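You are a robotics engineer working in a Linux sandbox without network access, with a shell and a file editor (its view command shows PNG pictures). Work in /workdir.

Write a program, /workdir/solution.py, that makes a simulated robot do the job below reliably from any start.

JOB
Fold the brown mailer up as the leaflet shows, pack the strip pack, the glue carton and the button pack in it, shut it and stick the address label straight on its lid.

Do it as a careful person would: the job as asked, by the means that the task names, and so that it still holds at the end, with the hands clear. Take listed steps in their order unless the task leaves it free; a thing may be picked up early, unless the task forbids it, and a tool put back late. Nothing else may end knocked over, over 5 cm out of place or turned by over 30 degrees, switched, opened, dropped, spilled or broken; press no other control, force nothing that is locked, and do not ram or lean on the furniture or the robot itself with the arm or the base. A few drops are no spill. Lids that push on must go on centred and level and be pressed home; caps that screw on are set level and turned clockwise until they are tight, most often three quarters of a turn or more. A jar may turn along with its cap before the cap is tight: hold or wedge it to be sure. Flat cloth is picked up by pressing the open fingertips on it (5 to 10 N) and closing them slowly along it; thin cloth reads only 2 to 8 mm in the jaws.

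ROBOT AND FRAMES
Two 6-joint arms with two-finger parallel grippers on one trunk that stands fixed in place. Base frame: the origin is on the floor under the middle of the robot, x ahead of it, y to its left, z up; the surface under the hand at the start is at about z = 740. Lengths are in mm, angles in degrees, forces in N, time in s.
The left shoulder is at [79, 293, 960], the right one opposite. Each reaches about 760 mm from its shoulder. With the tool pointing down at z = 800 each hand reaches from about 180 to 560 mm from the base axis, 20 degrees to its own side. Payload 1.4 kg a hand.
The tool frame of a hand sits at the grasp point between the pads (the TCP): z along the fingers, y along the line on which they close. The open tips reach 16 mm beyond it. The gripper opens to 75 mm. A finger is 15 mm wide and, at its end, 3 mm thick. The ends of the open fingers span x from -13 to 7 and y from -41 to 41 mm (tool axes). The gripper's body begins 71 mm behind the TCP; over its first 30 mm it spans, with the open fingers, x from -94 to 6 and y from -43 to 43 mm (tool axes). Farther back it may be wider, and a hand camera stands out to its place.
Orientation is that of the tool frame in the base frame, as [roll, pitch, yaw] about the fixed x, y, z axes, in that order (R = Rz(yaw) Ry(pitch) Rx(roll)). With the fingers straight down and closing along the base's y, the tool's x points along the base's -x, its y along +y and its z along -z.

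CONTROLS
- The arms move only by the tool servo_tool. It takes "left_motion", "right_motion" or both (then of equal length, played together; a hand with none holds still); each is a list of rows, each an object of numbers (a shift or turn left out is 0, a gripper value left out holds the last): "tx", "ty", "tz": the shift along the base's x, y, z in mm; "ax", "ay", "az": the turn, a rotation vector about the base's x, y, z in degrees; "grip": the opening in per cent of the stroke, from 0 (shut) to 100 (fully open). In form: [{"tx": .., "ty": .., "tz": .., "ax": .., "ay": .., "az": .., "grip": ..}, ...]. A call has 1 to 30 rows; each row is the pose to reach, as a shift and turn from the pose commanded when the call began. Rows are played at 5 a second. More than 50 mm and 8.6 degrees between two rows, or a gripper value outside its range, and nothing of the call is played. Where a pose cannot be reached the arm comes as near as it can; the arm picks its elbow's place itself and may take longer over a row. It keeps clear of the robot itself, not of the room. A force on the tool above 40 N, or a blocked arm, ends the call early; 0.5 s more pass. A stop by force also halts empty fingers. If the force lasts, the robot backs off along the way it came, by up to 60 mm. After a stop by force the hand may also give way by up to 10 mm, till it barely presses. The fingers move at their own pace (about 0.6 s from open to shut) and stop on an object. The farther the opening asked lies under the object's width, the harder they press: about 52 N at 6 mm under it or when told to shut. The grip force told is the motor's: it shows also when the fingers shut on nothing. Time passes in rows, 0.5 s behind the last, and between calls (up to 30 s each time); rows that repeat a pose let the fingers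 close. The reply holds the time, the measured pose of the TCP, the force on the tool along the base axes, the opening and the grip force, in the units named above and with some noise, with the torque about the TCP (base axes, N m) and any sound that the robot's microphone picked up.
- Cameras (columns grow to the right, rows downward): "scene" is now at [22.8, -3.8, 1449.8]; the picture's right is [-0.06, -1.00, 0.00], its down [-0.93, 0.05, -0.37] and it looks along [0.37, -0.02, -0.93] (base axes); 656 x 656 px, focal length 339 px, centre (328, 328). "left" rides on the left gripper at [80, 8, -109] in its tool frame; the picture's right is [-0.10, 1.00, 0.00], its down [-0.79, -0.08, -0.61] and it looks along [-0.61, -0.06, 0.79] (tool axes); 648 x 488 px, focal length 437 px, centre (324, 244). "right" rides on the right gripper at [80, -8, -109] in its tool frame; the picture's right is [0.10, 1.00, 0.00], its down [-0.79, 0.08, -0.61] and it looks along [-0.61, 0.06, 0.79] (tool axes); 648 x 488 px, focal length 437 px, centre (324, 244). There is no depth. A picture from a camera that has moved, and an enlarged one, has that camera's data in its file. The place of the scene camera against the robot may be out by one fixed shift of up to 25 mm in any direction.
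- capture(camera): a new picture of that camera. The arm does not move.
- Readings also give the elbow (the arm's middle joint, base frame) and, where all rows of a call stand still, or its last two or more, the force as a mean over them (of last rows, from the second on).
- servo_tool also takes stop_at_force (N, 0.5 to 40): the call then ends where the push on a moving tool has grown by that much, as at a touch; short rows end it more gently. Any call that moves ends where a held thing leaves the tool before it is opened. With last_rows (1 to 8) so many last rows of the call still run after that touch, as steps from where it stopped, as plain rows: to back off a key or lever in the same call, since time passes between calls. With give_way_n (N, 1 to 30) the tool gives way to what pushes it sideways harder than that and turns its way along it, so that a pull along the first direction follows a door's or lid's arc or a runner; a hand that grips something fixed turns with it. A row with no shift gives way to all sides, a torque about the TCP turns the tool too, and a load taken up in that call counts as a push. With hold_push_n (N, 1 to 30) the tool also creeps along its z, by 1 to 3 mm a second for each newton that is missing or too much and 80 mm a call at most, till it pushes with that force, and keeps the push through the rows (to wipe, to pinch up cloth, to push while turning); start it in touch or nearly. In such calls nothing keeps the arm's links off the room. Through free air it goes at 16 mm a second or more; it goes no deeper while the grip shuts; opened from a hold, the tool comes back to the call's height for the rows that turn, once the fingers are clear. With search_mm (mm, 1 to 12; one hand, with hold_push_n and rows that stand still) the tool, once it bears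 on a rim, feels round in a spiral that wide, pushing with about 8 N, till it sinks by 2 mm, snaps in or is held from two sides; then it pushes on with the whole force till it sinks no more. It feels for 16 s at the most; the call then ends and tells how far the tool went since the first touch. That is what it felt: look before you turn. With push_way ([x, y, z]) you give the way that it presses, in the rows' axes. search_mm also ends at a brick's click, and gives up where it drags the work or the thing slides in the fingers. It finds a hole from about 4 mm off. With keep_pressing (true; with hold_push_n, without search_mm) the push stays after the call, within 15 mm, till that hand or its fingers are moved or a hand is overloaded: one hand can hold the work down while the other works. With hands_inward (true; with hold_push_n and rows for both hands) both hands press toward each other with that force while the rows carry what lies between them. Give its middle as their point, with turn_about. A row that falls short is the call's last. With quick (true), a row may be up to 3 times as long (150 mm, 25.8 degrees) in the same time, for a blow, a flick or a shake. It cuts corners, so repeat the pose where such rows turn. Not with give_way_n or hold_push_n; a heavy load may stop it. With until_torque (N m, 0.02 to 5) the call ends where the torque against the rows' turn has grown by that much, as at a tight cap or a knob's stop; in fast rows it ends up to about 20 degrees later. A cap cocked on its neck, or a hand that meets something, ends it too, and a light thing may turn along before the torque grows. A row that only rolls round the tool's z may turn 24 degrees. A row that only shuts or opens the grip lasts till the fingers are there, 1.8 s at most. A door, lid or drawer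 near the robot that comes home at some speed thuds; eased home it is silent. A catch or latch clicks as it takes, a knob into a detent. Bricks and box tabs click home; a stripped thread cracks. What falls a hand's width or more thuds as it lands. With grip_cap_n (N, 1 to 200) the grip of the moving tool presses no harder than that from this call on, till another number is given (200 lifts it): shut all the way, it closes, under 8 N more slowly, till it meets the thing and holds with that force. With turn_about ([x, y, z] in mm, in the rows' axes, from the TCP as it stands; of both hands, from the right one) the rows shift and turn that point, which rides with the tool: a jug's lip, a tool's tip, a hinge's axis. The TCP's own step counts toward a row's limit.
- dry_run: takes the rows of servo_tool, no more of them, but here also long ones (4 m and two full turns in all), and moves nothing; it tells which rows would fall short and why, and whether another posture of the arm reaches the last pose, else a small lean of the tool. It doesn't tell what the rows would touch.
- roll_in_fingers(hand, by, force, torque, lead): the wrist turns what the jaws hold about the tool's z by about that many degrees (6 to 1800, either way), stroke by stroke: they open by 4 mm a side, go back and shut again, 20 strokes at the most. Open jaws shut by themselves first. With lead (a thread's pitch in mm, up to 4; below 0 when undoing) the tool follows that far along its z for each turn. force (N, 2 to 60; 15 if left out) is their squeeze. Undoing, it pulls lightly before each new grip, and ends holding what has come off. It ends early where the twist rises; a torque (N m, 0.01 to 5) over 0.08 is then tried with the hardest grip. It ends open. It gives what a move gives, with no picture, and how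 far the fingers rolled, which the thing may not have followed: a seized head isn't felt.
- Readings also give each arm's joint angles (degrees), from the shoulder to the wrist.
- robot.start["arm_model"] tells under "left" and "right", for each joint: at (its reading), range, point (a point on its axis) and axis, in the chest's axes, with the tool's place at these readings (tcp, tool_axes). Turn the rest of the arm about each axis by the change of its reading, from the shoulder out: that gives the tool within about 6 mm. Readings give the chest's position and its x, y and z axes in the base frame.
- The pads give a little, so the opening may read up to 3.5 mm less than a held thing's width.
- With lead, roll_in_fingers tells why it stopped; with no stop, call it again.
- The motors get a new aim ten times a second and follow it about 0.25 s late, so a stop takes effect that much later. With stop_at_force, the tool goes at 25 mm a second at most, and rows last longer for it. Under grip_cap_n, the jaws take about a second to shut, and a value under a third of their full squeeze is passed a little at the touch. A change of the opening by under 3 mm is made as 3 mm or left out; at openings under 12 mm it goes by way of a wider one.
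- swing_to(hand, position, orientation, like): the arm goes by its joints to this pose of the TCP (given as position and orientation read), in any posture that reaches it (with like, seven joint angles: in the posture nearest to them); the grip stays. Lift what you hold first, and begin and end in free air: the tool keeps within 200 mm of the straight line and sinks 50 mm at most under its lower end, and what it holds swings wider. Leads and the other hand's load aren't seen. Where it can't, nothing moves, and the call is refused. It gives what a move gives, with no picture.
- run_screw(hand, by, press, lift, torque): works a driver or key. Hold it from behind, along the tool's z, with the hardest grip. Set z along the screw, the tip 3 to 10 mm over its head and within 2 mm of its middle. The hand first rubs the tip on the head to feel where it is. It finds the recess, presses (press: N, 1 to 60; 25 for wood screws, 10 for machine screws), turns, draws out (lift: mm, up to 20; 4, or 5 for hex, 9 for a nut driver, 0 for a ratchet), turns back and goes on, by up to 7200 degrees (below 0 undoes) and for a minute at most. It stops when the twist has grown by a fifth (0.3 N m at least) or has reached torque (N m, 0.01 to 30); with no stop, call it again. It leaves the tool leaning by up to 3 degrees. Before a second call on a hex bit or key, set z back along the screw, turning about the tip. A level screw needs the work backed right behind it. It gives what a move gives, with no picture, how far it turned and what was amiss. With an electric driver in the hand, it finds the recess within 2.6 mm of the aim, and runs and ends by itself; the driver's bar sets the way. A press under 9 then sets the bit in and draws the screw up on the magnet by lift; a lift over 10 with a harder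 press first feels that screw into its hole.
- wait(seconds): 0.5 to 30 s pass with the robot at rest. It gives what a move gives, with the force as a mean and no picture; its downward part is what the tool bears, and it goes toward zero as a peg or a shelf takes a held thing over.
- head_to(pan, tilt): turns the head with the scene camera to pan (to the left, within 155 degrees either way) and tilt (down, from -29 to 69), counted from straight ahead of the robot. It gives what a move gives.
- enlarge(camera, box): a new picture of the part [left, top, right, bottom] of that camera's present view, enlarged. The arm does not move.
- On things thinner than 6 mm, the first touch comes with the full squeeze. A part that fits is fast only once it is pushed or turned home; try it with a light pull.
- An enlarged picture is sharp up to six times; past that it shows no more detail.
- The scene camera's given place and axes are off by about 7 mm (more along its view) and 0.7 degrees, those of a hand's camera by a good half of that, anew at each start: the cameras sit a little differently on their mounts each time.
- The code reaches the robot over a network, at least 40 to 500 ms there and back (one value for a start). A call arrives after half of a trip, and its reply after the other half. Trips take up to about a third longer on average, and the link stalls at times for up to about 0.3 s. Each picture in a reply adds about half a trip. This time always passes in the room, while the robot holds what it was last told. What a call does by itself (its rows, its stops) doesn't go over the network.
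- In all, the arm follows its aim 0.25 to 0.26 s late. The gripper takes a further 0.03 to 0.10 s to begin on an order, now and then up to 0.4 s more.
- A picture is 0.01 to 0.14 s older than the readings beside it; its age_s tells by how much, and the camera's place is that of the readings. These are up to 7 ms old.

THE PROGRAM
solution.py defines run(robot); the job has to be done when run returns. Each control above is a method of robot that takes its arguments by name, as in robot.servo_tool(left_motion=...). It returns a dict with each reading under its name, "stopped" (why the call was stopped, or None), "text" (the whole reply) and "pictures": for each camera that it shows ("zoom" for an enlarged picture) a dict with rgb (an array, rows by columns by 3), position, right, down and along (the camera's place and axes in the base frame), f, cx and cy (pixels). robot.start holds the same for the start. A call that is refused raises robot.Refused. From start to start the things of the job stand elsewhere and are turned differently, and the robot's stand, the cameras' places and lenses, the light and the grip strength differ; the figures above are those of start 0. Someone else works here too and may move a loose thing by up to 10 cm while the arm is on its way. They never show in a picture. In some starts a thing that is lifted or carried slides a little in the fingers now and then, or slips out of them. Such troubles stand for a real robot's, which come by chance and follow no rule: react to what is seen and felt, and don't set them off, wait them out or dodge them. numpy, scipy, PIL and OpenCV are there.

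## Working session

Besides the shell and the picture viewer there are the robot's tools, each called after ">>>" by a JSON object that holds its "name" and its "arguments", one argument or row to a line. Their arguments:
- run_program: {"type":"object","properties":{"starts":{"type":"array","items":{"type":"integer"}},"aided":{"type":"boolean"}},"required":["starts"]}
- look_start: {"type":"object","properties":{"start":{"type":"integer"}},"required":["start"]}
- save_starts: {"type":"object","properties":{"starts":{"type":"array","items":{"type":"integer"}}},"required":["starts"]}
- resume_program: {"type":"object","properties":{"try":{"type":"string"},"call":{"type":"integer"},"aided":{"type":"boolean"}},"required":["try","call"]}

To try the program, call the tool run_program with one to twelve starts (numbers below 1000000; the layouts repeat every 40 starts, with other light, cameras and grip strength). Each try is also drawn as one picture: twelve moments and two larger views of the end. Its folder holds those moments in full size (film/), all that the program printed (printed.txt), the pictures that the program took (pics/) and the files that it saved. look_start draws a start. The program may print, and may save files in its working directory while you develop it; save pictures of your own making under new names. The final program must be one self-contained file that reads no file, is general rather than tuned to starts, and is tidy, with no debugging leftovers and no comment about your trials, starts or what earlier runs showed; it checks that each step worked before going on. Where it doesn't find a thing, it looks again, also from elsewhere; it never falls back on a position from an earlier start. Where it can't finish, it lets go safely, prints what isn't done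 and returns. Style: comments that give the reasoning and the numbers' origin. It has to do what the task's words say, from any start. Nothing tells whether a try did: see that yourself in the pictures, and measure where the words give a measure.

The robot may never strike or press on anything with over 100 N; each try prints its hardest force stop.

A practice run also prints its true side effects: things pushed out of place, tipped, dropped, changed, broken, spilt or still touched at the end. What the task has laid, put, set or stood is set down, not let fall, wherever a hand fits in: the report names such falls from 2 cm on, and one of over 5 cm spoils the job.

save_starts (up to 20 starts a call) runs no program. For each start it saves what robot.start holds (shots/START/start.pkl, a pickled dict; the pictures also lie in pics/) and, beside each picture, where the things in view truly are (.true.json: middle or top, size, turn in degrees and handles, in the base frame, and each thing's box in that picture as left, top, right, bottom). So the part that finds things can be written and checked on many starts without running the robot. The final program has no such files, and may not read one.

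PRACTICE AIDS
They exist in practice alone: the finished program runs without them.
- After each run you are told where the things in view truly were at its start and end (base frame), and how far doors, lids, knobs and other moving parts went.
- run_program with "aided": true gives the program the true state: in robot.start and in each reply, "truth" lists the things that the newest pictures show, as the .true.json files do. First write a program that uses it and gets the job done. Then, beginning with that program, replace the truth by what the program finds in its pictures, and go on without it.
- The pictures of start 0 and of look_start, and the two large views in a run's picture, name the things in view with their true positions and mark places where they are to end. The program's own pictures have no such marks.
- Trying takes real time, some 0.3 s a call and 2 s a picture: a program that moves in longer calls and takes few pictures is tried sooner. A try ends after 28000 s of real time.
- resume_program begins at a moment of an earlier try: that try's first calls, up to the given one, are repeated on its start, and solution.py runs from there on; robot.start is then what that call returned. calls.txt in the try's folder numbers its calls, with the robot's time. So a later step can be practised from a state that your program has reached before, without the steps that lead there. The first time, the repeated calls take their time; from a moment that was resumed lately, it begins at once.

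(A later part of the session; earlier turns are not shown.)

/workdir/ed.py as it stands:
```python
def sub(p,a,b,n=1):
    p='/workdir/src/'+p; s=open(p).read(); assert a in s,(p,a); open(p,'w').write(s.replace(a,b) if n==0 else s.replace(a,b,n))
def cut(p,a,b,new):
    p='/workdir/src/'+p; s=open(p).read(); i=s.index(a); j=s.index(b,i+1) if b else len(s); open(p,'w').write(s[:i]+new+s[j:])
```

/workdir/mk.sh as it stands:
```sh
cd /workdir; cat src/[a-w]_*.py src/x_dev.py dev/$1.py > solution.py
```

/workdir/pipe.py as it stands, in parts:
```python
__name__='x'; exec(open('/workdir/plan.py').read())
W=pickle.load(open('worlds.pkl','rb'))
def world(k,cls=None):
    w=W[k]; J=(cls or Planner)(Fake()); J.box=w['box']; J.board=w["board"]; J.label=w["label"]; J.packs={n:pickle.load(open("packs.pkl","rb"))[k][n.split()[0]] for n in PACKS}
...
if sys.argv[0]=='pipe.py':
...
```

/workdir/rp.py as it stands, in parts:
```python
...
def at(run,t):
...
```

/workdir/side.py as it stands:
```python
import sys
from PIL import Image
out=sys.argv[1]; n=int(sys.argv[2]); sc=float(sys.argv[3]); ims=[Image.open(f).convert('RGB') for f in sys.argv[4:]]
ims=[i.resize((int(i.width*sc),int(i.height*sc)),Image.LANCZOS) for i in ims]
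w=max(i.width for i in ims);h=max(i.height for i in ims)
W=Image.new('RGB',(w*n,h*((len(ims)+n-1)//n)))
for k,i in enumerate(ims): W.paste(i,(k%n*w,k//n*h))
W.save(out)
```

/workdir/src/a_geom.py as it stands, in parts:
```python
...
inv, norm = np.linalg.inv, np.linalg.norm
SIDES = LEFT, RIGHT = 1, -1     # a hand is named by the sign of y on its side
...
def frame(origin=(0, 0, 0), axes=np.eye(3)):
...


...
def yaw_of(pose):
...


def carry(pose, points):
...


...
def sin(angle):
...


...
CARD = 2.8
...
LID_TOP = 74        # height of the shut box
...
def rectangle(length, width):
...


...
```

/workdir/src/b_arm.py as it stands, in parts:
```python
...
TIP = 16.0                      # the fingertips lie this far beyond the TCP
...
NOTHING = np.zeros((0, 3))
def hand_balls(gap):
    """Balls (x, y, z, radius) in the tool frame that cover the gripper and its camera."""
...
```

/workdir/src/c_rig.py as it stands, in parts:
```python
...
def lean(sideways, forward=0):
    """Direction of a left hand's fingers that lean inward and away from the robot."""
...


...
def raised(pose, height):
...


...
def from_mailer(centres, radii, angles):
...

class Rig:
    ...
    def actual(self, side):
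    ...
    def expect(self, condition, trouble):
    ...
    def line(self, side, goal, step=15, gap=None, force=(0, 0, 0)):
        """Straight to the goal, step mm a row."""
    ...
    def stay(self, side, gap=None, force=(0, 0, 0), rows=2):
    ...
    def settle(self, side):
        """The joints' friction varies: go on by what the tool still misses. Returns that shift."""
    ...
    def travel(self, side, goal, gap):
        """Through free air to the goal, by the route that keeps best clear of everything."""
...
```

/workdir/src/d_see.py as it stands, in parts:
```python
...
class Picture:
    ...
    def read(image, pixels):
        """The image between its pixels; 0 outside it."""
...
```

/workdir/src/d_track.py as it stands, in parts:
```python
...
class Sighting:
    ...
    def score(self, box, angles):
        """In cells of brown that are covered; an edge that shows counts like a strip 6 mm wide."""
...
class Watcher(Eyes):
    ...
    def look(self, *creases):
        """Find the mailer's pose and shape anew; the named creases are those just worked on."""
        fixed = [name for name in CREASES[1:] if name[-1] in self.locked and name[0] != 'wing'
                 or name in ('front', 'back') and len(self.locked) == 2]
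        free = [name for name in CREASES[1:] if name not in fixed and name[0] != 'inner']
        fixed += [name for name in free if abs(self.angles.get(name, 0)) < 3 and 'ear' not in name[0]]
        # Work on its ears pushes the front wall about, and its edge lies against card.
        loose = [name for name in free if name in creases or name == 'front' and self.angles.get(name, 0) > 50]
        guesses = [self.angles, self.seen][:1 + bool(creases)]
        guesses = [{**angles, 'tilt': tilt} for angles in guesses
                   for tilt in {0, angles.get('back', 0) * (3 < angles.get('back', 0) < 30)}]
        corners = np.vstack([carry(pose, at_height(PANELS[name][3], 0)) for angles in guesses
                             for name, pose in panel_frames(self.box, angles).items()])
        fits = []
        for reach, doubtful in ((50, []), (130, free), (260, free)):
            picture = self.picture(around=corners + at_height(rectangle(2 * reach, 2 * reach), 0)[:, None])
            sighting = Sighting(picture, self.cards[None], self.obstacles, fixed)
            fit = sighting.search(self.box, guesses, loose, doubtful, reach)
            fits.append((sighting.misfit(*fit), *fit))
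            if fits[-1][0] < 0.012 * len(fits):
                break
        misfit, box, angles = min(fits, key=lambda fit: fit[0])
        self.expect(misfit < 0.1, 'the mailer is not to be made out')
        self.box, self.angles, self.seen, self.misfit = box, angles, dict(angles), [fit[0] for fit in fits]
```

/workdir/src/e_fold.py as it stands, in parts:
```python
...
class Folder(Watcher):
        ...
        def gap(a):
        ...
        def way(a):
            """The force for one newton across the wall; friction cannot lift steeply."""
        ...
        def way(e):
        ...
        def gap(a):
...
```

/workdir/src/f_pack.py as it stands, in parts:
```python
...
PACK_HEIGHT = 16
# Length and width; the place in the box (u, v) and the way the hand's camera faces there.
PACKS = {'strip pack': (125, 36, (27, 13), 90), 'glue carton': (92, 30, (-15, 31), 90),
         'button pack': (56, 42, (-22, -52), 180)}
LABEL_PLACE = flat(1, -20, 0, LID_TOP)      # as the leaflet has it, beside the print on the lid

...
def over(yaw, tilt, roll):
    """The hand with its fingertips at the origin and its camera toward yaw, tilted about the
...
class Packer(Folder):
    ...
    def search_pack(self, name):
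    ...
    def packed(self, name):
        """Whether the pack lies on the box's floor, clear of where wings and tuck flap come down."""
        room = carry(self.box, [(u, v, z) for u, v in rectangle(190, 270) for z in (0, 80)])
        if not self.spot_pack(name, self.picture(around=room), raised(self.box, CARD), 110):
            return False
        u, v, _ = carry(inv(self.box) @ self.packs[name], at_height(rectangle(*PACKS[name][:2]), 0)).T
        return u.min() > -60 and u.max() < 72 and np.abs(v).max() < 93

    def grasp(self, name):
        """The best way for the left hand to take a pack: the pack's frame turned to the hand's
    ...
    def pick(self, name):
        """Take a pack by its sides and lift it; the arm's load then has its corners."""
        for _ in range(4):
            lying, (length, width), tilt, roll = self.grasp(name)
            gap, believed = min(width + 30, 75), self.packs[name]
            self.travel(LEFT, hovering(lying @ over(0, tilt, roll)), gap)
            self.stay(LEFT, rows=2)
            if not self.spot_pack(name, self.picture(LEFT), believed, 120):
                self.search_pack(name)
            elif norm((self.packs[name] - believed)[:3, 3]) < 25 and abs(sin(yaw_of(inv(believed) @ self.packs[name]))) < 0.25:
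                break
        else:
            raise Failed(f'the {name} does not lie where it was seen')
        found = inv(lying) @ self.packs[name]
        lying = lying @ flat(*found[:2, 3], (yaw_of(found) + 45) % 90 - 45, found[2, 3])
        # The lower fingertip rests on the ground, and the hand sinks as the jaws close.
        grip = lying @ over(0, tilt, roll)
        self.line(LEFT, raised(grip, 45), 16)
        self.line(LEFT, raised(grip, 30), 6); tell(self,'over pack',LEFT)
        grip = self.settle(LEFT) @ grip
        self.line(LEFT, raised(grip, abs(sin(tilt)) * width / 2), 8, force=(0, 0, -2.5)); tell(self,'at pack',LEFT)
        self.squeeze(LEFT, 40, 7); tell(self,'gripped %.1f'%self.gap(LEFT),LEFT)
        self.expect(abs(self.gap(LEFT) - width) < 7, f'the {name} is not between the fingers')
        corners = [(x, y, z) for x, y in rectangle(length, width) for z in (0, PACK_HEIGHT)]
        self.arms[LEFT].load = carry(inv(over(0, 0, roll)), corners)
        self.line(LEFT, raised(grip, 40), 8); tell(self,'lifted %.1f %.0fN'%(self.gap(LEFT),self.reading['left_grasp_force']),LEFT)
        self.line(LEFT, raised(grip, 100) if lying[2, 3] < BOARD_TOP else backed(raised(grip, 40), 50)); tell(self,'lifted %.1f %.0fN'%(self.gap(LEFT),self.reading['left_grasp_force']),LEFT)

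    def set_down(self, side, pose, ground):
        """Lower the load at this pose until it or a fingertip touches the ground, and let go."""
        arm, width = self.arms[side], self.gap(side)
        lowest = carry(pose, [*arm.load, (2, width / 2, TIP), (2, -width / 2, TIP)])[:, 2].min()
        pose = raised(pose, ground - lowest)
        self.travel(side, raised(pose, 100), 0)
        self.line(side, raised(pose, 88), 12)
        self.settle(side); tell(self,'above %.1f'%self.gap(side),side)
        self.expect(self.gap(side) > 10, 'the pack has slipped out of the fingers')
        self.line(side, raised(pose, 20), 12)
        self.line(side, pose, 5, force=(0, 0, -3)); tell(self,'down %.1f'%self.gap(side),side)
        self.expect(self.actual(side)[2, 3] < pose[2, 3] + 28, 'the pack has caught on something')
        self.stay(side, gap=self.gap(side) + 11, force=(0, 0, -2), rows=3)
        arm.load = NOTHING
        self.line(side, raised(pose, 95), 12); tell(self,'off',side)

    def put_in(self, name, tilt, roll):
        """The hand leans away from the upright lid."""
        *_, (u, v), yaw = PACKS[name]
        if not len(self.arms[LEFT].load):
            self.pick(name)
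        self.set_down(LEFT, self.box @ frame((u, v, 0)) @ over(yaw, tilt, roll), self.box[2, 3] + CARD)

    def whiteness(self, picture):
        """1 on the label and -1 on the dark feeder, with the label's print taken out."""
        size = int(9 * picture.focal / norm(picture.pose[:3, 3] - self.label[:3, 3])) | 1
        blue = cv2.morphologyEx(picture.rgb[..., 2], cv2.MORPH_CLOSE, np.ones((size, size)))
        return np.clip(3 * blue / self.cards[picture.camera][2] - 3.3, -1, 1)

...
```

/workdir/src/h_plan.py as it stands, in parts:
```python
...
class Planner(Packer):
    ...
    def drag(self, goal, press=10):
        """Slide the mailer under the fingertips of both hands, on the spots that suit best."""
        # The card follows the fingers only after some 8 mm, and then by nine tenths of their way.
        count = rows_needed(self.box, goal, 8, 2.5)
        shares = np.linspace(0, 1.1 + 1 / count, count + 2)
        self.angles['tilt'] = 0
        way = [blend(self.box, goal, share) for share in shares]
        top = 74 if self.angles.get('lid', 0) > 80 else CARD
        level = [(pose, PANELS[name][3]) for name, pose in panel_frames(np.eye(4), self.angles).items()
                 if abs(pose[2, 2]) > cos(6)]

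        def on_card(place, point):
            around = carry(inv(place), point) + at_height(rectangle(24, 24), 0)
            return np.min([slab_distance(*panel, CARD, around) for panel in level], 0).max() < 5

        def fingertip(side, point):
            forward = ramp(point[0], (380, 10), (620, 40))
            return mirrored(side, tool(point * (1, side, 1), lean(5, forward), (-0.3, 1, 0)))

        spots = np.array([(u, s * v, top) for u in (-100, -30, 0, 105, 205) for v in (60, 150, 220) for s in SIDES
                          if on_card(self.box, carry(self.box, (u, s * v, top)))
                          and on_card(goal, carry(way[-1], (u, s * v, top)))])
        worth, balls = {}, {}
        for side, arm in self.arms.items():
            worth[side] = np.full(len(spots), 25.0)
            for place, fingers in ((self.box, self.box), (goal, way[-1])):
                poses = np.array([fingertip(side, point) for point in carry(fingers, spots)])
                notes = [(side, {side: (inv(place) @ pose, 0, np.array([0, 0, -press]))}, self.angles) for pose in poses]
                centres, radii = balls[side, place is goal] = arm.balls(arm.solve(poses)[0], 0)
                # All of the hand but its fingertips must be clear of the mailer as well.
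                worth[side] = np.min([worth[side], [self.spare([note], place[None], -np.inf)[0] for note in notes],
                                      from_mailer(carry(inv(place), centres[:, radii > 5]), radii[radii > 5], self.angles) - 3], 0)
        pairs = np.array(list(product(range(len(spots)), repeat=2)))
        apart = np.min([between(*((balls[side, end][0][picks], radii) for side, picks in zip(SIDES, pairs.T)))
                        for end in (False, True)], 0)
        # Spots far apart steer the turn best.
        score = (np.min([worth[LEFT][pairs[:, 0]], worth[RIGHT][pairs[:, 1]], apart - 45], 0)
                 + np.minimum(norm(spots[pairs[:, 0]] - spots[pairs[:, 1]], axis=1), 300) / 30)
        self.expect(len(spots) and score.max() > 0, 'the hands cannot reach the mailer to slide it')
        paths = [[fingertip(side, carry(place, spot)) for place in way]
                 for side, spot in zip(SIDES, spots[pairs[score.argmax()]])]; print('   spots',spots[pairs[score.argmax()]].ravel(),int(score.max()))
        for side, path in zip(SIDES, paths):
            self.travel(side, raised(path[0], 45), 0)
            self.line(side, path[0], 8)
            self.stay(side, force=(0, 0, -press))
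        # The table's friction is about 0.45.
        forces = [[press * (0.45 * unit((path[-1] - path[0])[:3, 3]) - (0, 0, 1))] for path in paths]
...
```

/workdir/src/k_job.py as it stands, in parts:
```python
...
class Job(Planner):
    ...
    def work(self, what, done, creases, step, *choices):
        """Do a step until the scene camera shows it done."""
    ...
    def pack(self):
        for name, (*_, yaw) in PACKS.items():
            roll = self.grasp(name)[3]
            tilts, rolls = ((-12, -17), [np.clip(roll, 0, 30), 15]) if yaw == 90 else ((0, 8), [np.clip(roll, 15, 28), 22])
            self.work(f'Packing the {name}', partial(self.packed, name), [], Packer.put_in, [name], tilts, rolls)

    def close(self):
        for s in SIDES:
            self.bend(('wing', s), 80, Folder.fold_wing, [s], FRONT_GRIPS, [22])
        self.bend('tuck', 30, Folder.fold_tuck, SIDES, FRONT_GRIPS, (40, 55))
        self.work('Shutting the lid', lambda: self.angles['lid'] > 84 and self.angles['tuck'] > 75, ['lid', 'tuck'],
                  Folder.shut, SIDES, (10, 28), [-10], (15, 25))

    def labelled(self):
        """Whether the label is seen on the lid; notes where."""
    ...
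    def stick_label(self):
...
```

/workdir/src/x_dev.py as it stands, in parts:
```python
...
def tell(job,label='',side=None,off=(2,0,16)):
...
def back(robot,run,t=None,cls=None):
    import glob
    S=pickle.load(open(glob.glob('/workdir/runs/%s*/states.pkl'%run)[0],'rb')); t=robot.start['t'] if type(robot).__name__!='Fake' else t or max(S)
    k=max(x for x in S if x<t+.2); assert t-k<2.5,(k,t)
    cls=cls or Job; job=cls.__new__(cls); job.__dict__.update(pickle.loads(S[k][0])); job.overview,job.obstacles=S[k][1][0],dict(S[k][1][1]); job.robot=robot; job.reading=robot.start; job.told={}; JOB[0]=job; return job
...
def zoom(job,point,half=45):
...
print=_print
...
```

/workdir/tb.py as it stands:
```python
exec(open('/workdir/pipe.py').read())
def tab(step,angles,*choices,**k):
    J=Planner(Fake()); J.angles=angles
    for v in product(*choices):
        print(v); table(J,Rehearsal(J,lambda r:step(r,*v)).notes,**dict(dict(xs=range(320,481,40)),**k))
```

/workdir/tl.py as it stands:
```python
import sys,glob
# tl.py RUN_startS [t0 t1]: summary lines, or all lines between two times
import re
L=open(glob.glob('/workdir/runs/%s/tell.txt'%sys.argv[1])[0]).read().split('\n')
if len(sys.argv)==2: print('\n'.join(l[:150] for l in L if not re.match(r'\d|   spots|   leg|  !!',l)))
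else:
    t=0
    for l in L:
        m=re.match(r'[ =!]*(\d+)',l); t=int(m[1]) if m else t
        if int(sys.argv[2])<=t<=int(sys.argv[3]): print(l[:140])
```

```bash
cd /workdir; ls runs/081_start36/pics | head -20; python3 -c "
import cv2,glob
f=sorted(glob.glob('runs/081_start36/pics/*zoom.png'))
print(f)
a=cv2.imread(f[0]);b=cv2.imread(f[-3]); 
cv2.imwrite('v/m.png',cv2.hconcat([cv2.resize(a,(656,656)),cv2.resize(b,(656,656))]))"; grep -n "pack\|glue" runs/080_start36/tell.txt | head -20; python3 tl.py 080_start36 1670 1760 | grep -E "down|above|off"
```

```text
796_zoom.json
796_zoom.png
797_zoom.json
797_zoom.png
821_zoom.json
821_zoom.png
831_zoom.json
831_zoom.png
856_zoom.json
856_zoom.png
876_zoom.json
876_zoom.png
889_zoom.json
889_zoom.png
907_zoom.json
907_zoom.png
908_zoom.json
908_zoom.png
['runs/081_start36/pics/796_zoom.png', 'runs/081_start36/pics/797_zoom.png', 'runs/081_start36/pics/821_zoom.png', 'runs/081_start36/pics/831_zoom.png', 'runs/081_start36/pics/856_zoom.png', 'runs/081_start36/pics/876_zoom.png', 'runs/081_start36/pics/889_zoom.png', 'runs/081_start36/pics/907_zoom.png', 'runs/081_start36/pics/908_zoom.png']
1:== 1648.1 Packing the strip pack ('strip pack', -17, 15) (26,)
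2:1668 at pack [-11.2  -0.9   7.6] box[375.6 104.2   0.2   0. ] Lbe=90 Lout=90 Linn=92 Ltop=87 back=89 Lfe=90
10:== 1702.6 Packing the glue carton ('glue carton', -17, 15) (34,)
11:1729 at pack [-3.2  1.5  5.4]
19:== 1761.7 Packing the button pack ('button pack', 0, 22) (30,)
20:1787 at pack [-5.7 -0.1 18.7]
22:Packing the button pack: the button pack is not between the fingers
25:== 1803.8 Packing the button pack ('button pack', 0, 22) (30,)
26:1841 at pack [-7.8 -1.2  5.6]
1687 above 36.2 [-4.6  3.6 -7.2] front=91 Rtop=90
1691 down 36.2 [-8.3  6.4  0.3] Rinn=89 Rbe=90
1695 off [ 1.2  3.7 -3.3]
1747 above 29.4 [-2.5  1.4 -2.3]
1751 down 29.4 [3.3 1.  7.1] box[373.6 104.7   0.7   0. ] front=89 Rfe=90
1755 off [ 0.9  4.4 -2.8] box[368.4 105.9   2.4   0. ]
```

View /workdir/v/m.png

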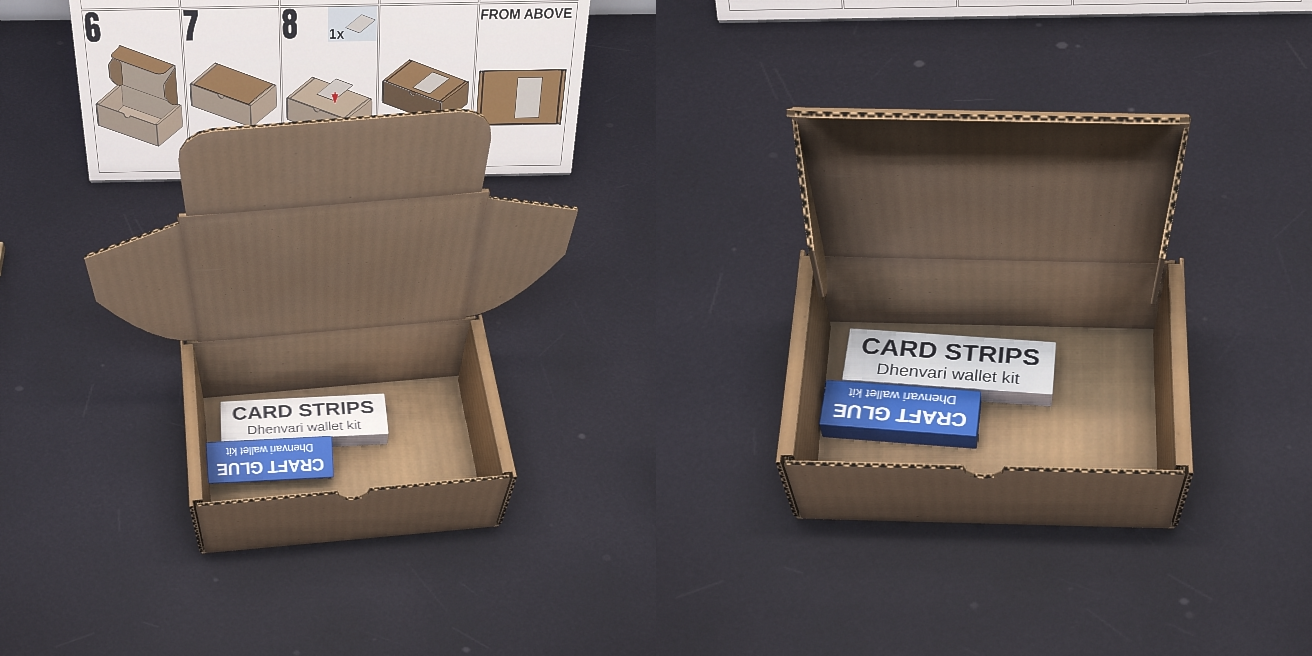

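```bash
cd /workdir; cat > t22.py <<'E'
__name__='x'; import sys; exec(open('/workdir/tb.py').read())
a=A(**BOX); a['back']=90; a['front']=90
def clr(u,v,yaw,tilt,roll,gap):
    b=hand_balls(gap); P=frame((u,v,CARD+abs(sin(tilt))*gap/2))@over(yaw,tilt,roll)
    c=carry(P,b[:,:3])[None]
    return from_mailer(c[:,b[:,3]>2.1],b[b[:,3]>2.1,3],a)[0]
pr=lambda *a:_sys.stdout.write(' '.join(map(str,a))+'\n')
for n,yaw,g,places in (('strip',90,47,[(27,0),(31,0),(24,0)]),('glue',90,41,[(-15,28),(-18,28),(-21,28)]),('button',180,53,[(-22,-48),(-22,-52),(-25,-52)])):
  for uv in places:
    pr(n,uv,' | '.join('t%d: '%t+' '.join('%3d'%clr(*uv,yaw,t,r,g) for r in (0,15,22,28)) for t in ((-22,-17,-12,-7) if n=='strip' else (-6,0,6,12))))
E
python3 t22.py
```

```text
strip (27, 0) t-22:   2  12   4   3 | t-17:   2   8   5   3 | t-12:   2   3   2   2 | t-7:  -2  -2  -2  -2
strip (31, 0) t-22:   2  10   4   3 | t-17:   2   4   4   3 | t-12:   0   0  -1  -1 | t-7:  -6  -6  -6  -6
strip (24, 0) t-22:   2  12   4   3 | t-17:   2  11   5   3 | t-12:   2   6   5   3 | t-7:   0   0   0   0
glue (-15, 28) t-6:  -2  -2  -3  -3 | t0:   5   5   4   4 | t6:  11  11  11  11 | t12:   2   1   1   2
glue (-18, 28) t-6:  -4  -4  -5  -6 | t0:   2   2   1   1 | t6:   8   8   8   8 | t12:   5   4   4   5
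glue (-21, 28) t-6:  -6  -7  -8  -9 | t0:   0   0   0  -1 | t6:   5   5   5   5 | t12:   8   7   7   8
button (-22, -48) t-6: -14  -5  -5  -6 | t0: -14   1   1   0 | t6: -14   7   7   0 | t12: -14  12   7   0
button (-22, -52) t-6: -14  -9  -9  -9 | t0: -14  -2  -2  -2 | t6: -14   3   3   0 | t12: -14  10   7   0
button (-25, -52) t-6: -11  -9  -9  -9 | t0: -11  -2  -2  -3 | t6: -11   3   3  -3 | t12: -11  10   4  -3
```

```bash
cd /workdir
cat > /tmp/e.py <<'E'
exec(open('/workdir/ed.py').read())
cut('f_pack.py','PACKS = {','LABEL_PLACE','''PACKS = {'strip pack': (125, 36, (26, 0), 90), 'glue carton': (92, 30, (-18, 27), 90),
         'button pack': (56, 42, (-22, -52), 180)}
''')
sub('f_pack.py',"""        return u.min() > -60 and u.max() < 72 and np.abs(v).max() < 93""","""        return u.min() > -60 and u.max() < 72 and np.abs(v).max() < 84""")
sub('f_pack.py',"""        corners = [(x, y, z) for x, y in rectangle(length, width) for z in (0, PACK_HEIGHT)]
""","""        along = carry(inv(lying) @ self.actual(LEFT), (2, 0, TIP))[0]
        corners = [(x - along, y, z) for x, y in rectangle(length, width) for z in (0, PACK_HEIGHT)]
""")
cut('f_pack.py','    def set_down','    def put_in','''    def set_down(self, side, place, hand):
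        """Lower the load on to this place until it or a fingertip touches, and let go."""
        arm, width = self.arms[side], self.gap(side)
        points = carry(hand, [*arm.load, (2, width / 2, TIP), (2, -width / 2, TIP)])
        pose = place @ frame((*-points[:8, :2].mean(0), -points[:, 2].min())) @ hand
        self.travel(side, raised(pose, 100), 0)
        self.line(side, raised(pose, 85), 6)
        pose = self.settle(side) @ pose; tell(self,'above %.1f'%self.gap(side),side)
        self.expect(self.gap(side) > 10, 'the pack has slipped out of the fingers')
        self.line(side, raised(pose, 25), 12)
        pose = self.settle(side, pose_meant) @ pose
        self.line(side, pose, 5, force=(0, 0, -3)); tell(self,'down %.1f'%self.gap(side),side)
        self.expect(self.actual(side)[2, 3] < pose[2, 3] + 28, 'the pack has caught on something')
        self.stay(side, gap=self.gap(side) + 9, force=(0, 0, -2), rows=3)
        arm.load = NOTHING
        self.line(side, raised(pose, 95), 12); tell(self,'off',side)

''')
E
echo
```

```text
(no output)
```

```bash
cd /workdir; cat > /tmp/e.py <<'E'
exec(open('/workdir/ed.py').read())
cut('f_pack.py','PACKS = {','LABEL_PLACE','''PACKS = {'strip pack': (125, 36, (26, 0), 90), 'glue carton': (92, 30, (-18, 27), 90),
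         'button pack': (56, 42, (-22, -52), 180)}
''')
sub('f_pack.py',"""        return u.min() > -60 and u.max() < 72 and np.abs(v).max() < 93""","""        return u.min() > -60 and u.max() < 72 and np.abs(v).max() < 84""")
sub('f_pack.py',"""        corners = [(x, y, z) for x, y in rectangle(length, width) for z in (0, PACK_HEIGHT)]
""","""        along = carry(inv(lying) @ self.actual(LEFT), (2, 0, TIP))[0]
        corners = [(x - along, y, z) for x, y in rectangle(length, width) for z in (0, PACK_HEIGHT)]
""")
cut('f_pack.py','    def set_down','    def whiteness','''    def set_down(self, side, place, hand):
        """Lower the load on to this place until it or a fingertip touches, and let go."""
        arm, width = self.arms[side], self.gap(side)
        points = carry(hand, [*arm.load, (2, width / 2, TIP), (2, -width / 2, TIP)])
        pose = place @ frame((*-points[:8, :2].mean(0), -points[:, 2].min())) @ hand
        self.travel(side, raised(pose, 100), 0); tell(self,'above %.1f'%self.gap(side),side)
        self.expect(self.gap(side) > 10, 'the pack has slipped out of the fingers')
        self.line(side, raised(pose, 45), 12)
        self.line(side, raised(pose, 30), 6); tell(self,'low %.1f'%self.gap(side),side)
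        pose = self.settle(side) @ pose
        self.line(side, pose, 6, force=(0, 0, -3)); tell(self,'down %.1f'%self.gap(side),side)
        self.expect(self.actual(side)[2, 3] < pose[2, 3] + 28, 'the pack has caught on something')
        self.stay(side, gap=self.gap(side) + 9, force=(0, 0, -2), rows=3)
        arm.load = NOTHING
        self.line(side, raised(pose, 95), 12); tell(self,'off',side)

    def put_in(self, name, tilt, roll):
        """The hand leans away from the nearest wall."""
        *_, (u, v), yaw = PACKS[name]
        if not len(self.arms[LEFT].load):
            self.pick(name)
        self.set_down(LEFT, self.box @ frame((u, v, CARD)), over(yaw, tilt, roll))

''')
sub('k_job.py',"""        for name, (*_, yaw) in PACKS.items():
            roll = self.grasp(name)[3]
            tilts, rolls = ((-12, -17), [np.clip(roll, 0, 30), 15]) if yaw == 90 else ((0, 8), [np.clip(roll, 15, 28), 22])
            self.work(f'Packing the {name}', partial(self.packed, name), [], Packer.put_in, [name], tilts, rolls)
""","""        # These tilts and rolls keep the hand clear of the walls and the lid.
        for name, tilt, rolls in zip(PACKS, (-18, 5, 10), ((5, 24), (0, 30), (14, 24))):
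            roll = np.clip(self.grasp(name)[3], *rolls)
            self.work(f'Packing the {name}', partial(self.packed, name), [], Packer.put_in, [name], [tilt], [roll, 17])
""")
sub('k_job.py',"""(15, 25))
""","""(15, 25))
        self.angles.update(lid=90, tuck=88)
""")
sub('d_track.py',"""                 or name in ('front', 'back') and len(self.locked) == 2]
""","""                 or name in ('front', 'back') and len(self.locked) == 2
                 or self.angles.get('lid', 0) > 84 and not creases]
""")
sub('h_plan.py',"""        top = 74 if self.angles.get('lid', 0) > 80 else CARD
""","""        shut = self.angles.get('lid', 0) > 84
""")
sub('h_plan.py',"lean(5, forward), (-0.3, 1, 0)))","lean(28 if shut else 5, forward), (-0.3, 1, 0)))")
cut('h_plan.py',"        spots = np.array([(u, s * v, top)","        worth, balls","""        spots = product((-25, 0, 25), [76], [LID_TOP]) if shut else product((-100, -30, 0, 105, 205), (60, 150, 220), [CARD])
        spots = [np.multiply(spot, (1, s, 1)) for spot in spots for s in SIDES]
        spots = np.array([spot for spot in spots
                          if on_card(self.box, carry(self.box, spot)) and on_card(goal, carry(way[-1], spot))])
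        self.expect(len(spots), 'the mailer has no level part to slide it by')
""")
sub('h_plan.py',"self.expect(len(spots) and score.max() > 0,","self.expect(score.max() > 0,")
E
python3 /tmp/e.py; sh mk.sh g5; cat > t21.py <<'E'
__name__='x'; import sys; exec(open('/workdir/tb.py').read())
K=dict(xs=range(340,501,40))
Planner.locked=(1,-1)
for n,t in zip(PACKS,(-18,5,10)): tab(Packer.put_in,A(**BOX),[n],[t],[17],**K)
tab(Packer.lay_label,A(**BOX,wings=(1,-1),tuck=88,lid=90),**K)
tab(Packer.press_label,A(**BOX,wings=(1,-1),tuck=88,lid=90),[-1],[20,35],**K)
E
python3 t21.py; cat smoke2.py
```

```text
('strip pack', -18, 17)
500 255555   |555566   |556667   |666777   |677788   |778897   |889991   
460 2555566  |5556666  |5666677  |6667788  |6778896  |7889990  |899999   
420 35555662 |55566662 |56667771 |6677788  |6778899  |7889999  |8999999  
380 45556666 |55666677 |56667788 |66778899 |67889999 |78999996 |8999999  
340 555666665|556667774|566778881|67788999 |77899999 |88999999 |99999999 
('glue carton', 5, 17)
500 ..       |....     |....     |...00    |.0001    |00112    |112334   
460 .....    |.....    |.....0   |...001   |.00112   |001223   |1123443  
420 ......   |......   |....000  |...0011  |.001122  |0112334  |1223455  
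380 .......  |......0  |....001  |..001122 |.0012233 |01223445 |12344566 
340 ........ |.....000 |...00011 |..001222 |.0122334 |01233455 |12345666.
('button pack', 10, 17)
500 555553   |55556.   |55666    |66667    |66778    |77885    |8899     
460 555555   |555566   |556667   |666777   |677887   |778990   |88999    
420 5555566  |5556666  |5666677  |6667784  |677889   |788999   |899999   
380 55556666 |55666670 |5666777  |6677888  |6788999  |7899998  |8999990  
340 00000001 |......00 |.......0 |00000000 |1122222  |4444444  |7777777  
()
500          |         |        3|      169|   .25999|014699999|689999999
460          |         |        1|      .44|    03865| .2479989|469999999
420          |         |        .|       1 |     1410|  .257433|247998778
380          |         |         |         |      0  |   .23.  |024663114
340          |         |         |         |         |     .   | .133.  .
(-1, 20)
500      9999|     9999|     9999|     9999|     9999|     8999|     6999
460    .99999|    99999|    99999|    99999|    99999|    99999|    99999
420    999999|   999999|   999999|   999999|   999999|   999999|   999999
380   4999999|  8999999|  9999999|  9999999|  9999999|  8999999|  7999999
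340   6666666| 15555555| 05555555| .5555555|  5555555|  6666666|  8888888
(-1, 35)
500     99999|   699999|   999999|   999999|   999999|   999999|   999999
460    999999|   999999|  6999999|  9999999|  9999999|  9999999|  9999999
420   0999999|  9999999|  9999999| .9999999| 59999999| 89999999| 99999999
380   2444444| .2222222| 11111111| 11111111| 33333333| 55555555| 88888888
340   .......|         |         |         |         |.........|111111111
__name__='x'; import sys; exec(open('/workdir/pipe.py').read())
for k in map(int,sys.argv[1:]):
    J=world(k,Job); J.actual=J.pose; J.reading=dict(J.reading); J.gap=lambda s:3; t=time.time()
    J.park(1,-1)
    try: J.fold(); J.close()
    except Failed as e: print('FAILED',e)
    print(k,time.time()-t)
```

```bash
cd /workdir; sed -i 's/zip(PACKS, (-18, 5, 10)/zip(PACKS, (-18, 2, 10)/' src/k_job.py; cat dev/g4.py; cat > dev/g6.py <<'E'
def trial(robot):
    job=back(robot,'079_start36'); job.look()
    for name in PACKS: job.search_pack(name)
    job.pack(); job.close(); job.stick_label()
TRIES=2
E
sed -i "s/        return u.min() > -60 and u.max() < 72 and np.abs(v).max() < 84/        print('   packed',name,np.array([u.min(),u.max(),v.min(),v.max()])); told(self,name)\n&/" src/f_pack.py; sh mk.sh g6; sed -n 619,623p runs/079_start36/calls.txt
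```

```text
def trial(robot):
    job=back(robot,'079_start36')
    job.pack(); job.close(); job.stick_label()
Eyes.look=aided_look
TRIES=2
619 1646.8 s servo_tool
620 1647.9 s servo_tool
621 1648.1 s capture
622 1653.4 s enlarge
623 1664.6 s servo_tool
```

>>> {"name": "resume_program", "arguments": {
  "try": "079_start36",
  "call": 621,
  "aided": true
}}

```text
start 36: the program ran to its end; ended at 2251 s after 234 calls; force stops 2, the hardest at 47 N; side effects: none; picture: runs/084_start36/film.png
truly, at the start (base frame, mm): brown mailer middle [365.0, -1.0, 741.0], turned -83.0 degrees; strip pack middle [617.0, 342.0, 757.0], turned -90.0 degrees; brown mailer inside top [369.0, 0.0, 743.0], turned -83.0 degrees; glue carton middle [542.0, 343.0, 757.0], turned -90.0 degrees; button pack middle [467.0, 343.0, 757.0], turned -90.0 degrees; address label middle [374.0, -343.0, 815.0], turned -82.0 degrees; brown mailer right front ear middle [280.0, -147.0, 741.0], turned to -0.0 degrees (shut 90.0, open 0.0); brown mailer right outer wall middle [382.0, -145.0, 741.0], turned to 0.0 degrees (shut 90.0, open 0.0); brown mailer front wall middle [263.0, -13.0, 741.0], turned to 0.0 degrees (shut 90.0, open 0.0); brown mailer right wall top middle [387.0, -184.0, 741.0], turned to 0.0 degrees (shut 90.0, open 0.0); brown mailer right inner wall middle [391.0, -223.0, 741.0], turned to 0.0 degrees (shut 90.0, open 0.0); brown mailer right back ear middle [482.0, -123.0, 741.0], turned to 0.0 degrees (shut 90.0, open 0.0); brown mailer back wall middle [467.0, 11.0, 741.0], turned to -0.0 degrees (shut 90.0, open 0.0); brown mailer left front ear middle [248.0, 121.0, 741.0], turned to -0.0 degrees (shut 90.0, open 0.0); label feeder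 middle [406.0, -338.0, 777.0], turned -82.0 degrees; brown mailer left outer wall middle [348.0, 143.0, 741.0], turned to 0.0 degrees (shut 90.0, open 0.0)
truly, at the end (base frame, mm): brown mailer middle [442.0, 78.0, 741.0], turned -90.0 degrees; button pack middle [413.0, 30.0, 751.0], turned 179.0 degrees; address label middle [374.0, -343.0, 815.0], turned -82.0 degrees; label feeder middle [406.0, -339.0, 777.0], turned -82.0 degrees; brown mailer left wall top middle [442.0, 183.0, 815.0], turned to 85.8 degrees (shut 90.0, open 0.0); brown mailer left front ear middle [405.0, 183.0, 777.0], turned to 89.6 degrees (shut 90.0, open 0.0); brown mailer left outer wall middle [442.0, 186.0, 778.0], turned to 89.6 degrees (shut 90.0, open 0.0); brown mailer left inner wall middle [442.0, 179.0, 779.0], turned to 93.7 degrees (shut 90.0, open 0.0); order picking board middle [543.0, 343.0, 744.0], turned -90.0 degrees; brown mailer left lid wing middle [443.0, 170.0, 785.0], turned to 100.0 degrees (shut 90.0, open 0.0); brown mailer front wall middle [375.0, 77.0, 778.0], turned to 89.3 degrees (shut 90.0, open 0.0); brown mailer tuck flap middle [379.0, 77.0, 777.0], turned to 88.1 degrees (shut 90.0, open 0.0); brown mailer lid middle [443.0, 78.0, 812.0], turned to 91.5 degrees (shut 90.0, open 0.0); brown mailer right wall top middle [443.0, -28.0, 815.0], turned to 88.3 degrees (shut 90.0, open 0.0); brown mailer right front ear middle [406.0, -28.0, 777.0], turned to 89.6 degrees (shut 90.0, open 0.0); brown mailer right outer wall middle [443.0, -31.0, 778.0], turned to 89.6 degrees (shut 90.0, open 0.0)
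truly, parts that move: brown mailer right front ear turns from 90 (shut) to 0 (open) degrees: -0 at the start, -0 to 90 on the way, 89.6 at the end; brown mailer right outer wall turns from 90 (shut) to 0 (open) degrees: 0 at the start, 0 to 90.3 on the way, 89.6 at the end; brown mailer front wall turns from 90 (shut) to 0 (open) degrees: 0 at the start, 0 to 91 on the way, 89.3 at the end; brown mailer right wall top turns from 90 (shut) to 0 (open) degrees: 0 at the start, 0 to 90.2 on the way, 88.3 at the end; brown mailer right inner wall turns from 90 (shut) to 0 (open) degrees: 0 at the start, 0 to 91.1 on the way, 91.1 at the end; brown mailer right back ear turns from 90 (shut) to 0 (open) degrees: 0 at the start, 0 to 0 on the way, 0 at the end; brown mailer back wall turns from 90 (shut) to 0 (open) degrees: -0 at the start, -0 to 91.1 on the way, 90.6 at the end; brown mailer left front ear turns from 90 (shut) to 0 (open) degrees: -0 at the start, -0 to 89.6 on the way, 89.6 at the end
Packing the glue carton: an arm was stopped on its way
Packing the button pack: the button pack is not between the fingers
Packing the button pack: an arm was stopped on its way
FAILED IndexError('boolean index did not match indexed array along axis 1; size of axis is 77 but size of corresponding boolean axis is 69') [2228, 2111, 2057, 1953, 2014, 368, 368]
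cpu 139
```

```bash
cd /workdir; python3 tl.py 084_start36
```

```text
   1648 [377.  98.  -0.] front=91 back=90 Lfe=90 Lbe=90 Lout=90 Ltop=87 Linn=92 Rfe=90 Rbe=90 Rwin=-4 Rout=90 Rtop=90 Rinn=89  
== 1663.2 Packing the strip pack ('strip pack', -18, 17) (31,)
   1722 [377.  98.  -0.]   
   packed strip pack [  8.6  45.1 -52.   73.2]
    strip pack ([404.0, 117.0, 751.0], [125.0, 36.0, 16.0], -90.0, 0, [743.0, 759.0])
== 1721.8 Packing the glue carton ('glue carton', 2, 17) (5,)
Packing the glue carton: an arm was stopped on its way
    1776.0 stopped in row 5 (left hand): the force on the tool passed its limit at 47  [[1, 11, 3, -6, 1, 1], [0, -1, 0, 0, -1, 1], [1, 0, 6], [0, -1,
   1786 [351. 106.   4.]   
== 1785.6 Packing the glue carton ('glue carton', 2, 17) (8,)
   1812 [355. 105.   5.]   
   packed glue carton [-37.   -3.1 -13.1  80.1]
    glue carton ([331.0, 141.0, 751.0], [92.0, 30.0, 17.0], 94.0, 0, [743.0, 760.0])
== 1811.5 Packing the button pack ('button pack', 10, np.int64(15)) (25,)
Packing the button pack: the button pack is not between the fingers
    1837.7  [[0, 4, 2, 3, -1, 1], [0, 0, 0, 1, 1, -1], [-1, 1, 12], [-2, 2, -1]] []
   1846 [356.  96.   3.]   
== 1846.4 Packing the button pack ('button pack', 10, np.int64(15)) (28,)
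Packing the button pack: an arm was stopped on its way
    1908.1 stopped in row 2 (left hand): the force on the tool passed its limit at 40  [[0, 3, -1, -1, 2, 0], [0, 0, 0, 0, 1, -1], [0, 0, 3], [0, 0, 0
   1919 [356.  96.   4.]   
   packed button pack [-48.8  10.8 -77.   -9.5]
    button pack ([329.0, 53.0, 751.0], [56.0, 42.0, 16.0], -177.0, 0, [743.0, 759.0])
   shift (1, (30, 0)) 67
   1967 [409.   6.   7.]   
== 1966.9 Folding ('wing', 1) (1, (55, 42), 22) (-56, 45)
   2021 [406.   6.   7.] Lwin=102  
   shift (1, (30, 0)) 71
   2065 [445.  68.  -1.]   
== 2065.4 Folding ('wing', -1) (-1, (45, 15), 22) (-55, 42)
   2122 [445.  68.  -1.] Rwin=86  
== 2121.8 Folding tuck (-1, (55, 42), 55) (34,)
   2175 [445.  68.  -1.] tuck=43  
== 2174.6 Shutting the lid (1, 10, -10, 25) (43,)
   2247 [443.  71.  -0.] lid=93 tuck=84  
FAILED IndexError('boolean index did not match indexed array along axis 1; size of axis is 77 but size of corresponding boolean axis is 69') [2228, 21
```

```bash
cd /workdir; python3 tl.py 084_start36 1660 1925 | cut -c1-130; python3 tl.py 084_start36 2060 2250 | cut -c1-130
```

```text
== 1663.2 Packing the strip pack ('strip pack', -18, 17) (31,)
1684 over pack [ 0.8 -1.8  3.4] box[375.6 104.2   0.2   0. ] Lout=90 Ltop=87 Linn=92 back=89 Lfe=90
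1687 at pack [-5.1 -0.3 12.4]
1690 gripped 36.5 [-4.2  0.7  8.4]
1692 lifted 36.5 36N [ -7.3   0.1 -17.7]
1693 lifted 36.5 36N [ -5.3   0.  -11.2]
1704 above 36.5 [-9.3  4.8 -6.3] front=91 Rtop=90
1707 low 36.5 [-3.5  2.9 -2.7] Rinn=89 Rout=90
1710 down 36.2 [-10.5   7.7  -1.4]
1714 off [ 2.   3.8 -2.1]
   1722 [377.  98.  -0.]   
   packed strip pack [  8.6  45.1 -52.   73.2]
    strip pack ([404.0, 117.0, 751.0], [125.0, 36.0, 16.0], -90.0, 0, [743.0, 759.0])
== 1721.8 Packing the glue carton ('glue carton', 2, 17) (5,)
1748 over pack [0.5 2.2 2.7]
1751 at pack [-7.4  1.1  7.9]
1754 gripped 29.4 [1.1 0.8 7.5]
1756 lifted 29.4 36N [-5.4  0.8 -9.4]
1757 lifted 29.4 36N [-3.   0.7 -7.6]
1767 above 29.4 [2.  3.1 0.3]
1771 low 29.4 [ 69.2 -28.5  47.1] box[378.8 102.   -1.    5. ]
Packing the glue carton: an arm was stopped on its way
    1776.0 stopped in row 5 (left hand): the force on the tool passed its limit at 47  [[1, 11, 3, -6, 1, 1], [0, -1, 0, 0, -1, 1]
   1786 [351. 106.   4.]   
== 1785.6 Packing the glue carton ('glue carton', 2, 17) (8,)
1795 above 29.2 [-9.3  4.9 -6. ] box[349.1 112.    5.    0. ] front=89
1798 low 29.2 [-9.7  3.2 -5.9] box[349.  112.    4.9   2. ] Rfe=90 lid=-3
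1802 down 29.2 [-10.4   5.6  -0.9] box[352.4 110.4   5.6   0. ]
1805 off [-6.4  3.4 -6.7] box[354.  110.1   5.9   0. ]
   1812 [355. 105.   5.]   
   packed glue carton [-37.   -3.1 -13.1  80.1]
    glue carton ([331.0, 141.0, 751.0], [92.0, 30.0, 17.0], 94.0, 0, [743.0, 760.0])
== 1811.5 Packing the button pack ('button pack', 10, np.int64(15)) (25,)
1831 over pack [-5.8  2.6 -3.8] box[353.8 102.9   4.6   0. ] Lbe=90 lid=-1
1834 at pack [-7.3  2.  15.6] box[355.  102.2   3.8   0. ]
1838 gripped 0.0 [26.  -1.  15.4]
Packing the button pack: the button pack is not between the fingers
    1837.7  [[0, 4, 2, 3, -1, 1], [0, 0, 0, 1, 1, -1], [-1, 1, 12], [-2, 2, -1]] []
   1846 [356.  96.   3.]   
== 1846.4 Packing the button pack ('button pack', 10, np.int64(15)) (28,)
1881 over pack [-5.5  5.6 -2.7]
1884 at pack [-11.7   4.    2.1]
1887 gripped 40.5 [-7.5  3.5  2.1]
1889 lifted 40.5 35N [-10.6   3.8 -12.2]
1891 lifted 40.5 35N [ -8.5   3.6 -11.9]
1901 above 40.2 [-10.6   9.6 -10.3] Rwin=-4
1904 low 40.2 [-7.   4.3 -4.6]
1907 down 40.2 [-14.2  12.    4.7]
Packing the button pack: an arm was stopped on its way
    1908.1 stopped in row 2 (left hand): the force on the tool passed its limit at 40  [[0, 3, -1, -1, 2, 0], [0, 0, 0, 0, 1, -1],
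   1919 [356.  96.   4.]   
   packed button pack [-48.8  10.8 -77.   -9.5]
    button pack ([329.0, 53.0, 751.0], [56.0, 42.0, 16.0], -177.0, 0, [743.0, 759.0])
   2065 [445.  68.  -1.]   
   leg [446.5  66.   -0.6] [445.1  68.4  -0.9]
== 2065.4 Folding ('wing', -1) (-1, (45, 15), 22) (-55, 42)
2077 gripped 2.2 [-1.8 -0.7 -1.6] box[444.3  74.7  -0.4   0. ]
2085 behind [-3.1  0.3 -8.5] F18
2087 load 1.4 [-1.  -1.  -8.7] F18 Rwin=13 front=91 back=91
2088 load 2.2 [ 2.6 -5.4 -7.7] F17 Rwin=33
2090 load 2.0 [-2.2  0.5 -6.3] F17 Rwin=71 lid=4
2092 load 2.1 [-1.3 -0.3 -0.5] F18 Rwin=92 lid=1
2094 load 1.7 [0.6 1.1 1.9] F17 Rwin=113 lid=-1
2095 load 1.4 [ 3.5 -1.6  2.6] F17 Rwin=131
2099 gap 6.5 [-2.5 -3.5  3.1] F17 Rwin=172
2103 opened [-2.9 -1.6 -6.8] F19 Rwin=85
2105 off [ 0.9 -2.  -7.6] F18
   2122 [445.  68.  -1.] Rwin=86  
== 2121.8 Folding tuck (-1, (55, 42), 55) (34,)
2139 gripped 2.2 [-3.1  1.6 -3.3] front=89 Rinn=91 Rtop=89
2152 pinched 2.2 [-1.6 -2.8 -9.7] F18 tuck=9 lid=4
2154 t49 [-1.8 -5.8 -4.5] F19 tuck=42
2157 t84 [ 3.4 -4.4  0.6] F19 tuck=83 lid=0 back=89
2159 eased [ 0.1 -5.  -5.4] F18 tuck=40 front=91 lid=3 back=91
2162 off [2.4 1.1 0.8] F17 lid=1
   2175 [445.  68.  -1.] tuck=43  
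== 2174.6 Shutting the lid (1, 10, -10, 25) (43,)
2197 on wall [-2.7 -4.4 -0.3]
2199 hold [-6.7 -6.1 -7.4] F24
2210 touch [ 0.7  0.1 -3.3] F23 tuck=44
2212 7 53 lag [-3.5 -1.8 -1.2] off [-0.1  1.3  5.2]  F24 tuck=56 lid=9
2213 14 65 lag [-3.3 -1.3 -1.7] off [-2.1  0.5  4.2]  F25 tuck=70 lid=15
2214 21 76 lag [-1.3 -2.  -0.9] off [-2.9 -0.7  3.7]  F24 tuck=80 lid=23
2216 28 87 lag [-11.   -0.9  -9.4] off [-9.5 -1.2 -2. ]  F24 tuck=98
2218 35 98 lag [10.7 -1.3  5.3] off [-3.  -2.   1.2]  F25 tuck=96 Rwin=89 lid=41
2219 42 110 lag [ 7.1 -2.9 -1. ] off [ 1.2 -3.7  0.6]  F25 tuck=104 lid=44
2221 42 110 lag [ 6.8 -3.6  4.1] off [ 5.3 -5.9  3.1]  F25 tuck=106 lid=47
2224 clamped 51.3 11.5 [-5.1  7.6 -4.5] F25 tuck=114 lid=45
2225 lid 50 gap 50.2 [-2.4  5.6 -1.7] F24 lid=53
2226 lid 59 gap 50.2 [-2.3  6.1 -2.2] F25 lid=62
2228 lid 68 gap 50.0 [-2.6  6.2 -1.6] F24 lid=70
2230 opened [12.2  0.1  1.8] F24 tuck=104 lid=68
2233 alone [9.2 1.4 0.9] box[444.2  76.6   0.4   0. ] front=89
2235 down [6.1 2.3 1.8] box[442.1  77.5   0.1   0. ] tuck=89 lid=91
2237 pressed [6.5 2.5 0.7]
2240 off [ 2.5  2.1 -2.9]
   2247 [443.  71.  -0.] lid=93 tuck=84  
FAILED IndexError('boolean index did not match indexed array along axis 1; size of axis is 77 but size of corresponding boolean ax
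```

```bash
cd /workdir; cat rp.py; cat > t23.py <<'E'
exec(open('/workdir/rp.py').read())
for t in (1680,1687,1751,1828,1834,1878,1884):
    J=at('084_start36',t)
    pr(t,{k[:3]:np.r_[p[:3,3],yaw_of(p)].round() for k,p in J.packs.items()},carry(J.pose(1),(2,0,16)),J.pose(1)[:3,2].round(2)*10,J.pose(1)[:3,1].round(2)*10,J.arms[1].gap,J.arms[1].aim)
E
python3 t23.py; ls runs/084_start36/pics | grep left
```

```text
__name__='x'; import sys; exec(open('/workdir/pipe.py').read())
def at(run,t):
    J=back(Fake(),run,t); J.actual=J.pose; J.gap=lambda s:3; J.look=lambda *a:None; return J
701_left.json
701_left.png
725_left.json
725_left.png
760_left.json
760_left.png
775_left.json
775_left.png
779_left.json
779_left.pngTraceback (most recent call last):
  File "/workdir/t23.py", line 3, in <module>
    J=at('084_start36',t)
  File "<string>", line 3, in at
  File "<string>", line 2169, in back
AssertionError: (1677.0, 1680)
```

```bash
cd /workdir; sed -i 's/k=max(x for x in S if x<t+.2); assert t-k<2.5,(k,t)/k=max(x for x in S if x<t+.6); assert t-k<2.5 or type(robot).__name__=="Fake",(k,t)/' src/x_dev.py; sh mk.sh g6; sed -i '1a pr=lambda *a:_sys.stdout.write(" ".join(map(str,a))+"\\n")' t23.py; python3 t23.py; python3 side.py v/m.png 2 0.8 runs/084_start36/pics/{701,760,775,779}_left.png
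```

```text
1680 {'str': array([620., 328., 749.,  90.]), 'glu': array([544., 352., 749.,  87.]), 'but': array([468., 332., 749.,  90.])} [597.5 389.2 827.6] [ 2.6 -3.4 -9. ] [9.6 0.  2.8] 66 [ -13.3   57.    53.3   60.7   67.  -104.1]
1687 {'str': array([620., 328., 749.,  90.]), 'glu': array([544., 352., 749.,  87.]), 'but': array([468., 332., 749.,  90.])} [619.2 329.8 750.5] [ 2.6 -3.4 -9. ] [9.6 0.  2.8] 66 [ -6.4  65.   56.   47.3  68.4 -96.8]
1751 {'str': array([404., 108., 743.,  90.]), 'glu': array([548., 336., 749.,  84.]), 'but': array([468., 332., 749.,  90.])} [547.5 333.8 746.3] [ 0.4  3.4 -9.4] [-9.9  1.  -0. ] 60 [ -2.7  61.5  61.7  56.3 109.8  80.6]
1828 {'str': array([404., 108., 743.,  90.]), 'glu': array([332., 136., 743.,  93.]), 'but': array([468., 332., 749.,  90.])} [468.  377.8 835.1] [-0.  -2.6 -9.7] [10. -0. -0.] 72 [ -12.    39.2   81.3   64.9   75.3 -102.5]
1834 {'str': array([404., 108., 743.,  90.]), 'glu': array([332., 136., 743.,  93.]), 'but': array([468., 332., 749.,  90.])} [474.  330.  752.8] [-0.  -2.6 -9.7] [10. -0. -0.] 72 [ -5.5  46.2  89.4  48.1  74.9 -95.8]
1878 {'str': array([404., 108., 743.,  90.]), 'glu': array([332., 136., 743.,  93.]), 'but': array([520., 344., 749.,  90.])} [516.  286.8 830.7] [ 0.   3.4 -9.4] [-10.   0.  -0.] 72 [  3.   49.   65.4  69.4 109.9  93. ]
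1884 {'str': array([404., 108., 743.,  90.]), 'glu': array([332., 136., 743.,  93.]), 'but': array([520., 344., 749.,  90.])} [525.8 338.7 751.7] [ 0.   3.4 -9.4] [-10.   0.  -0.] 72 [ -3.3  56.6  70.   54.9 110.   86.3]
```

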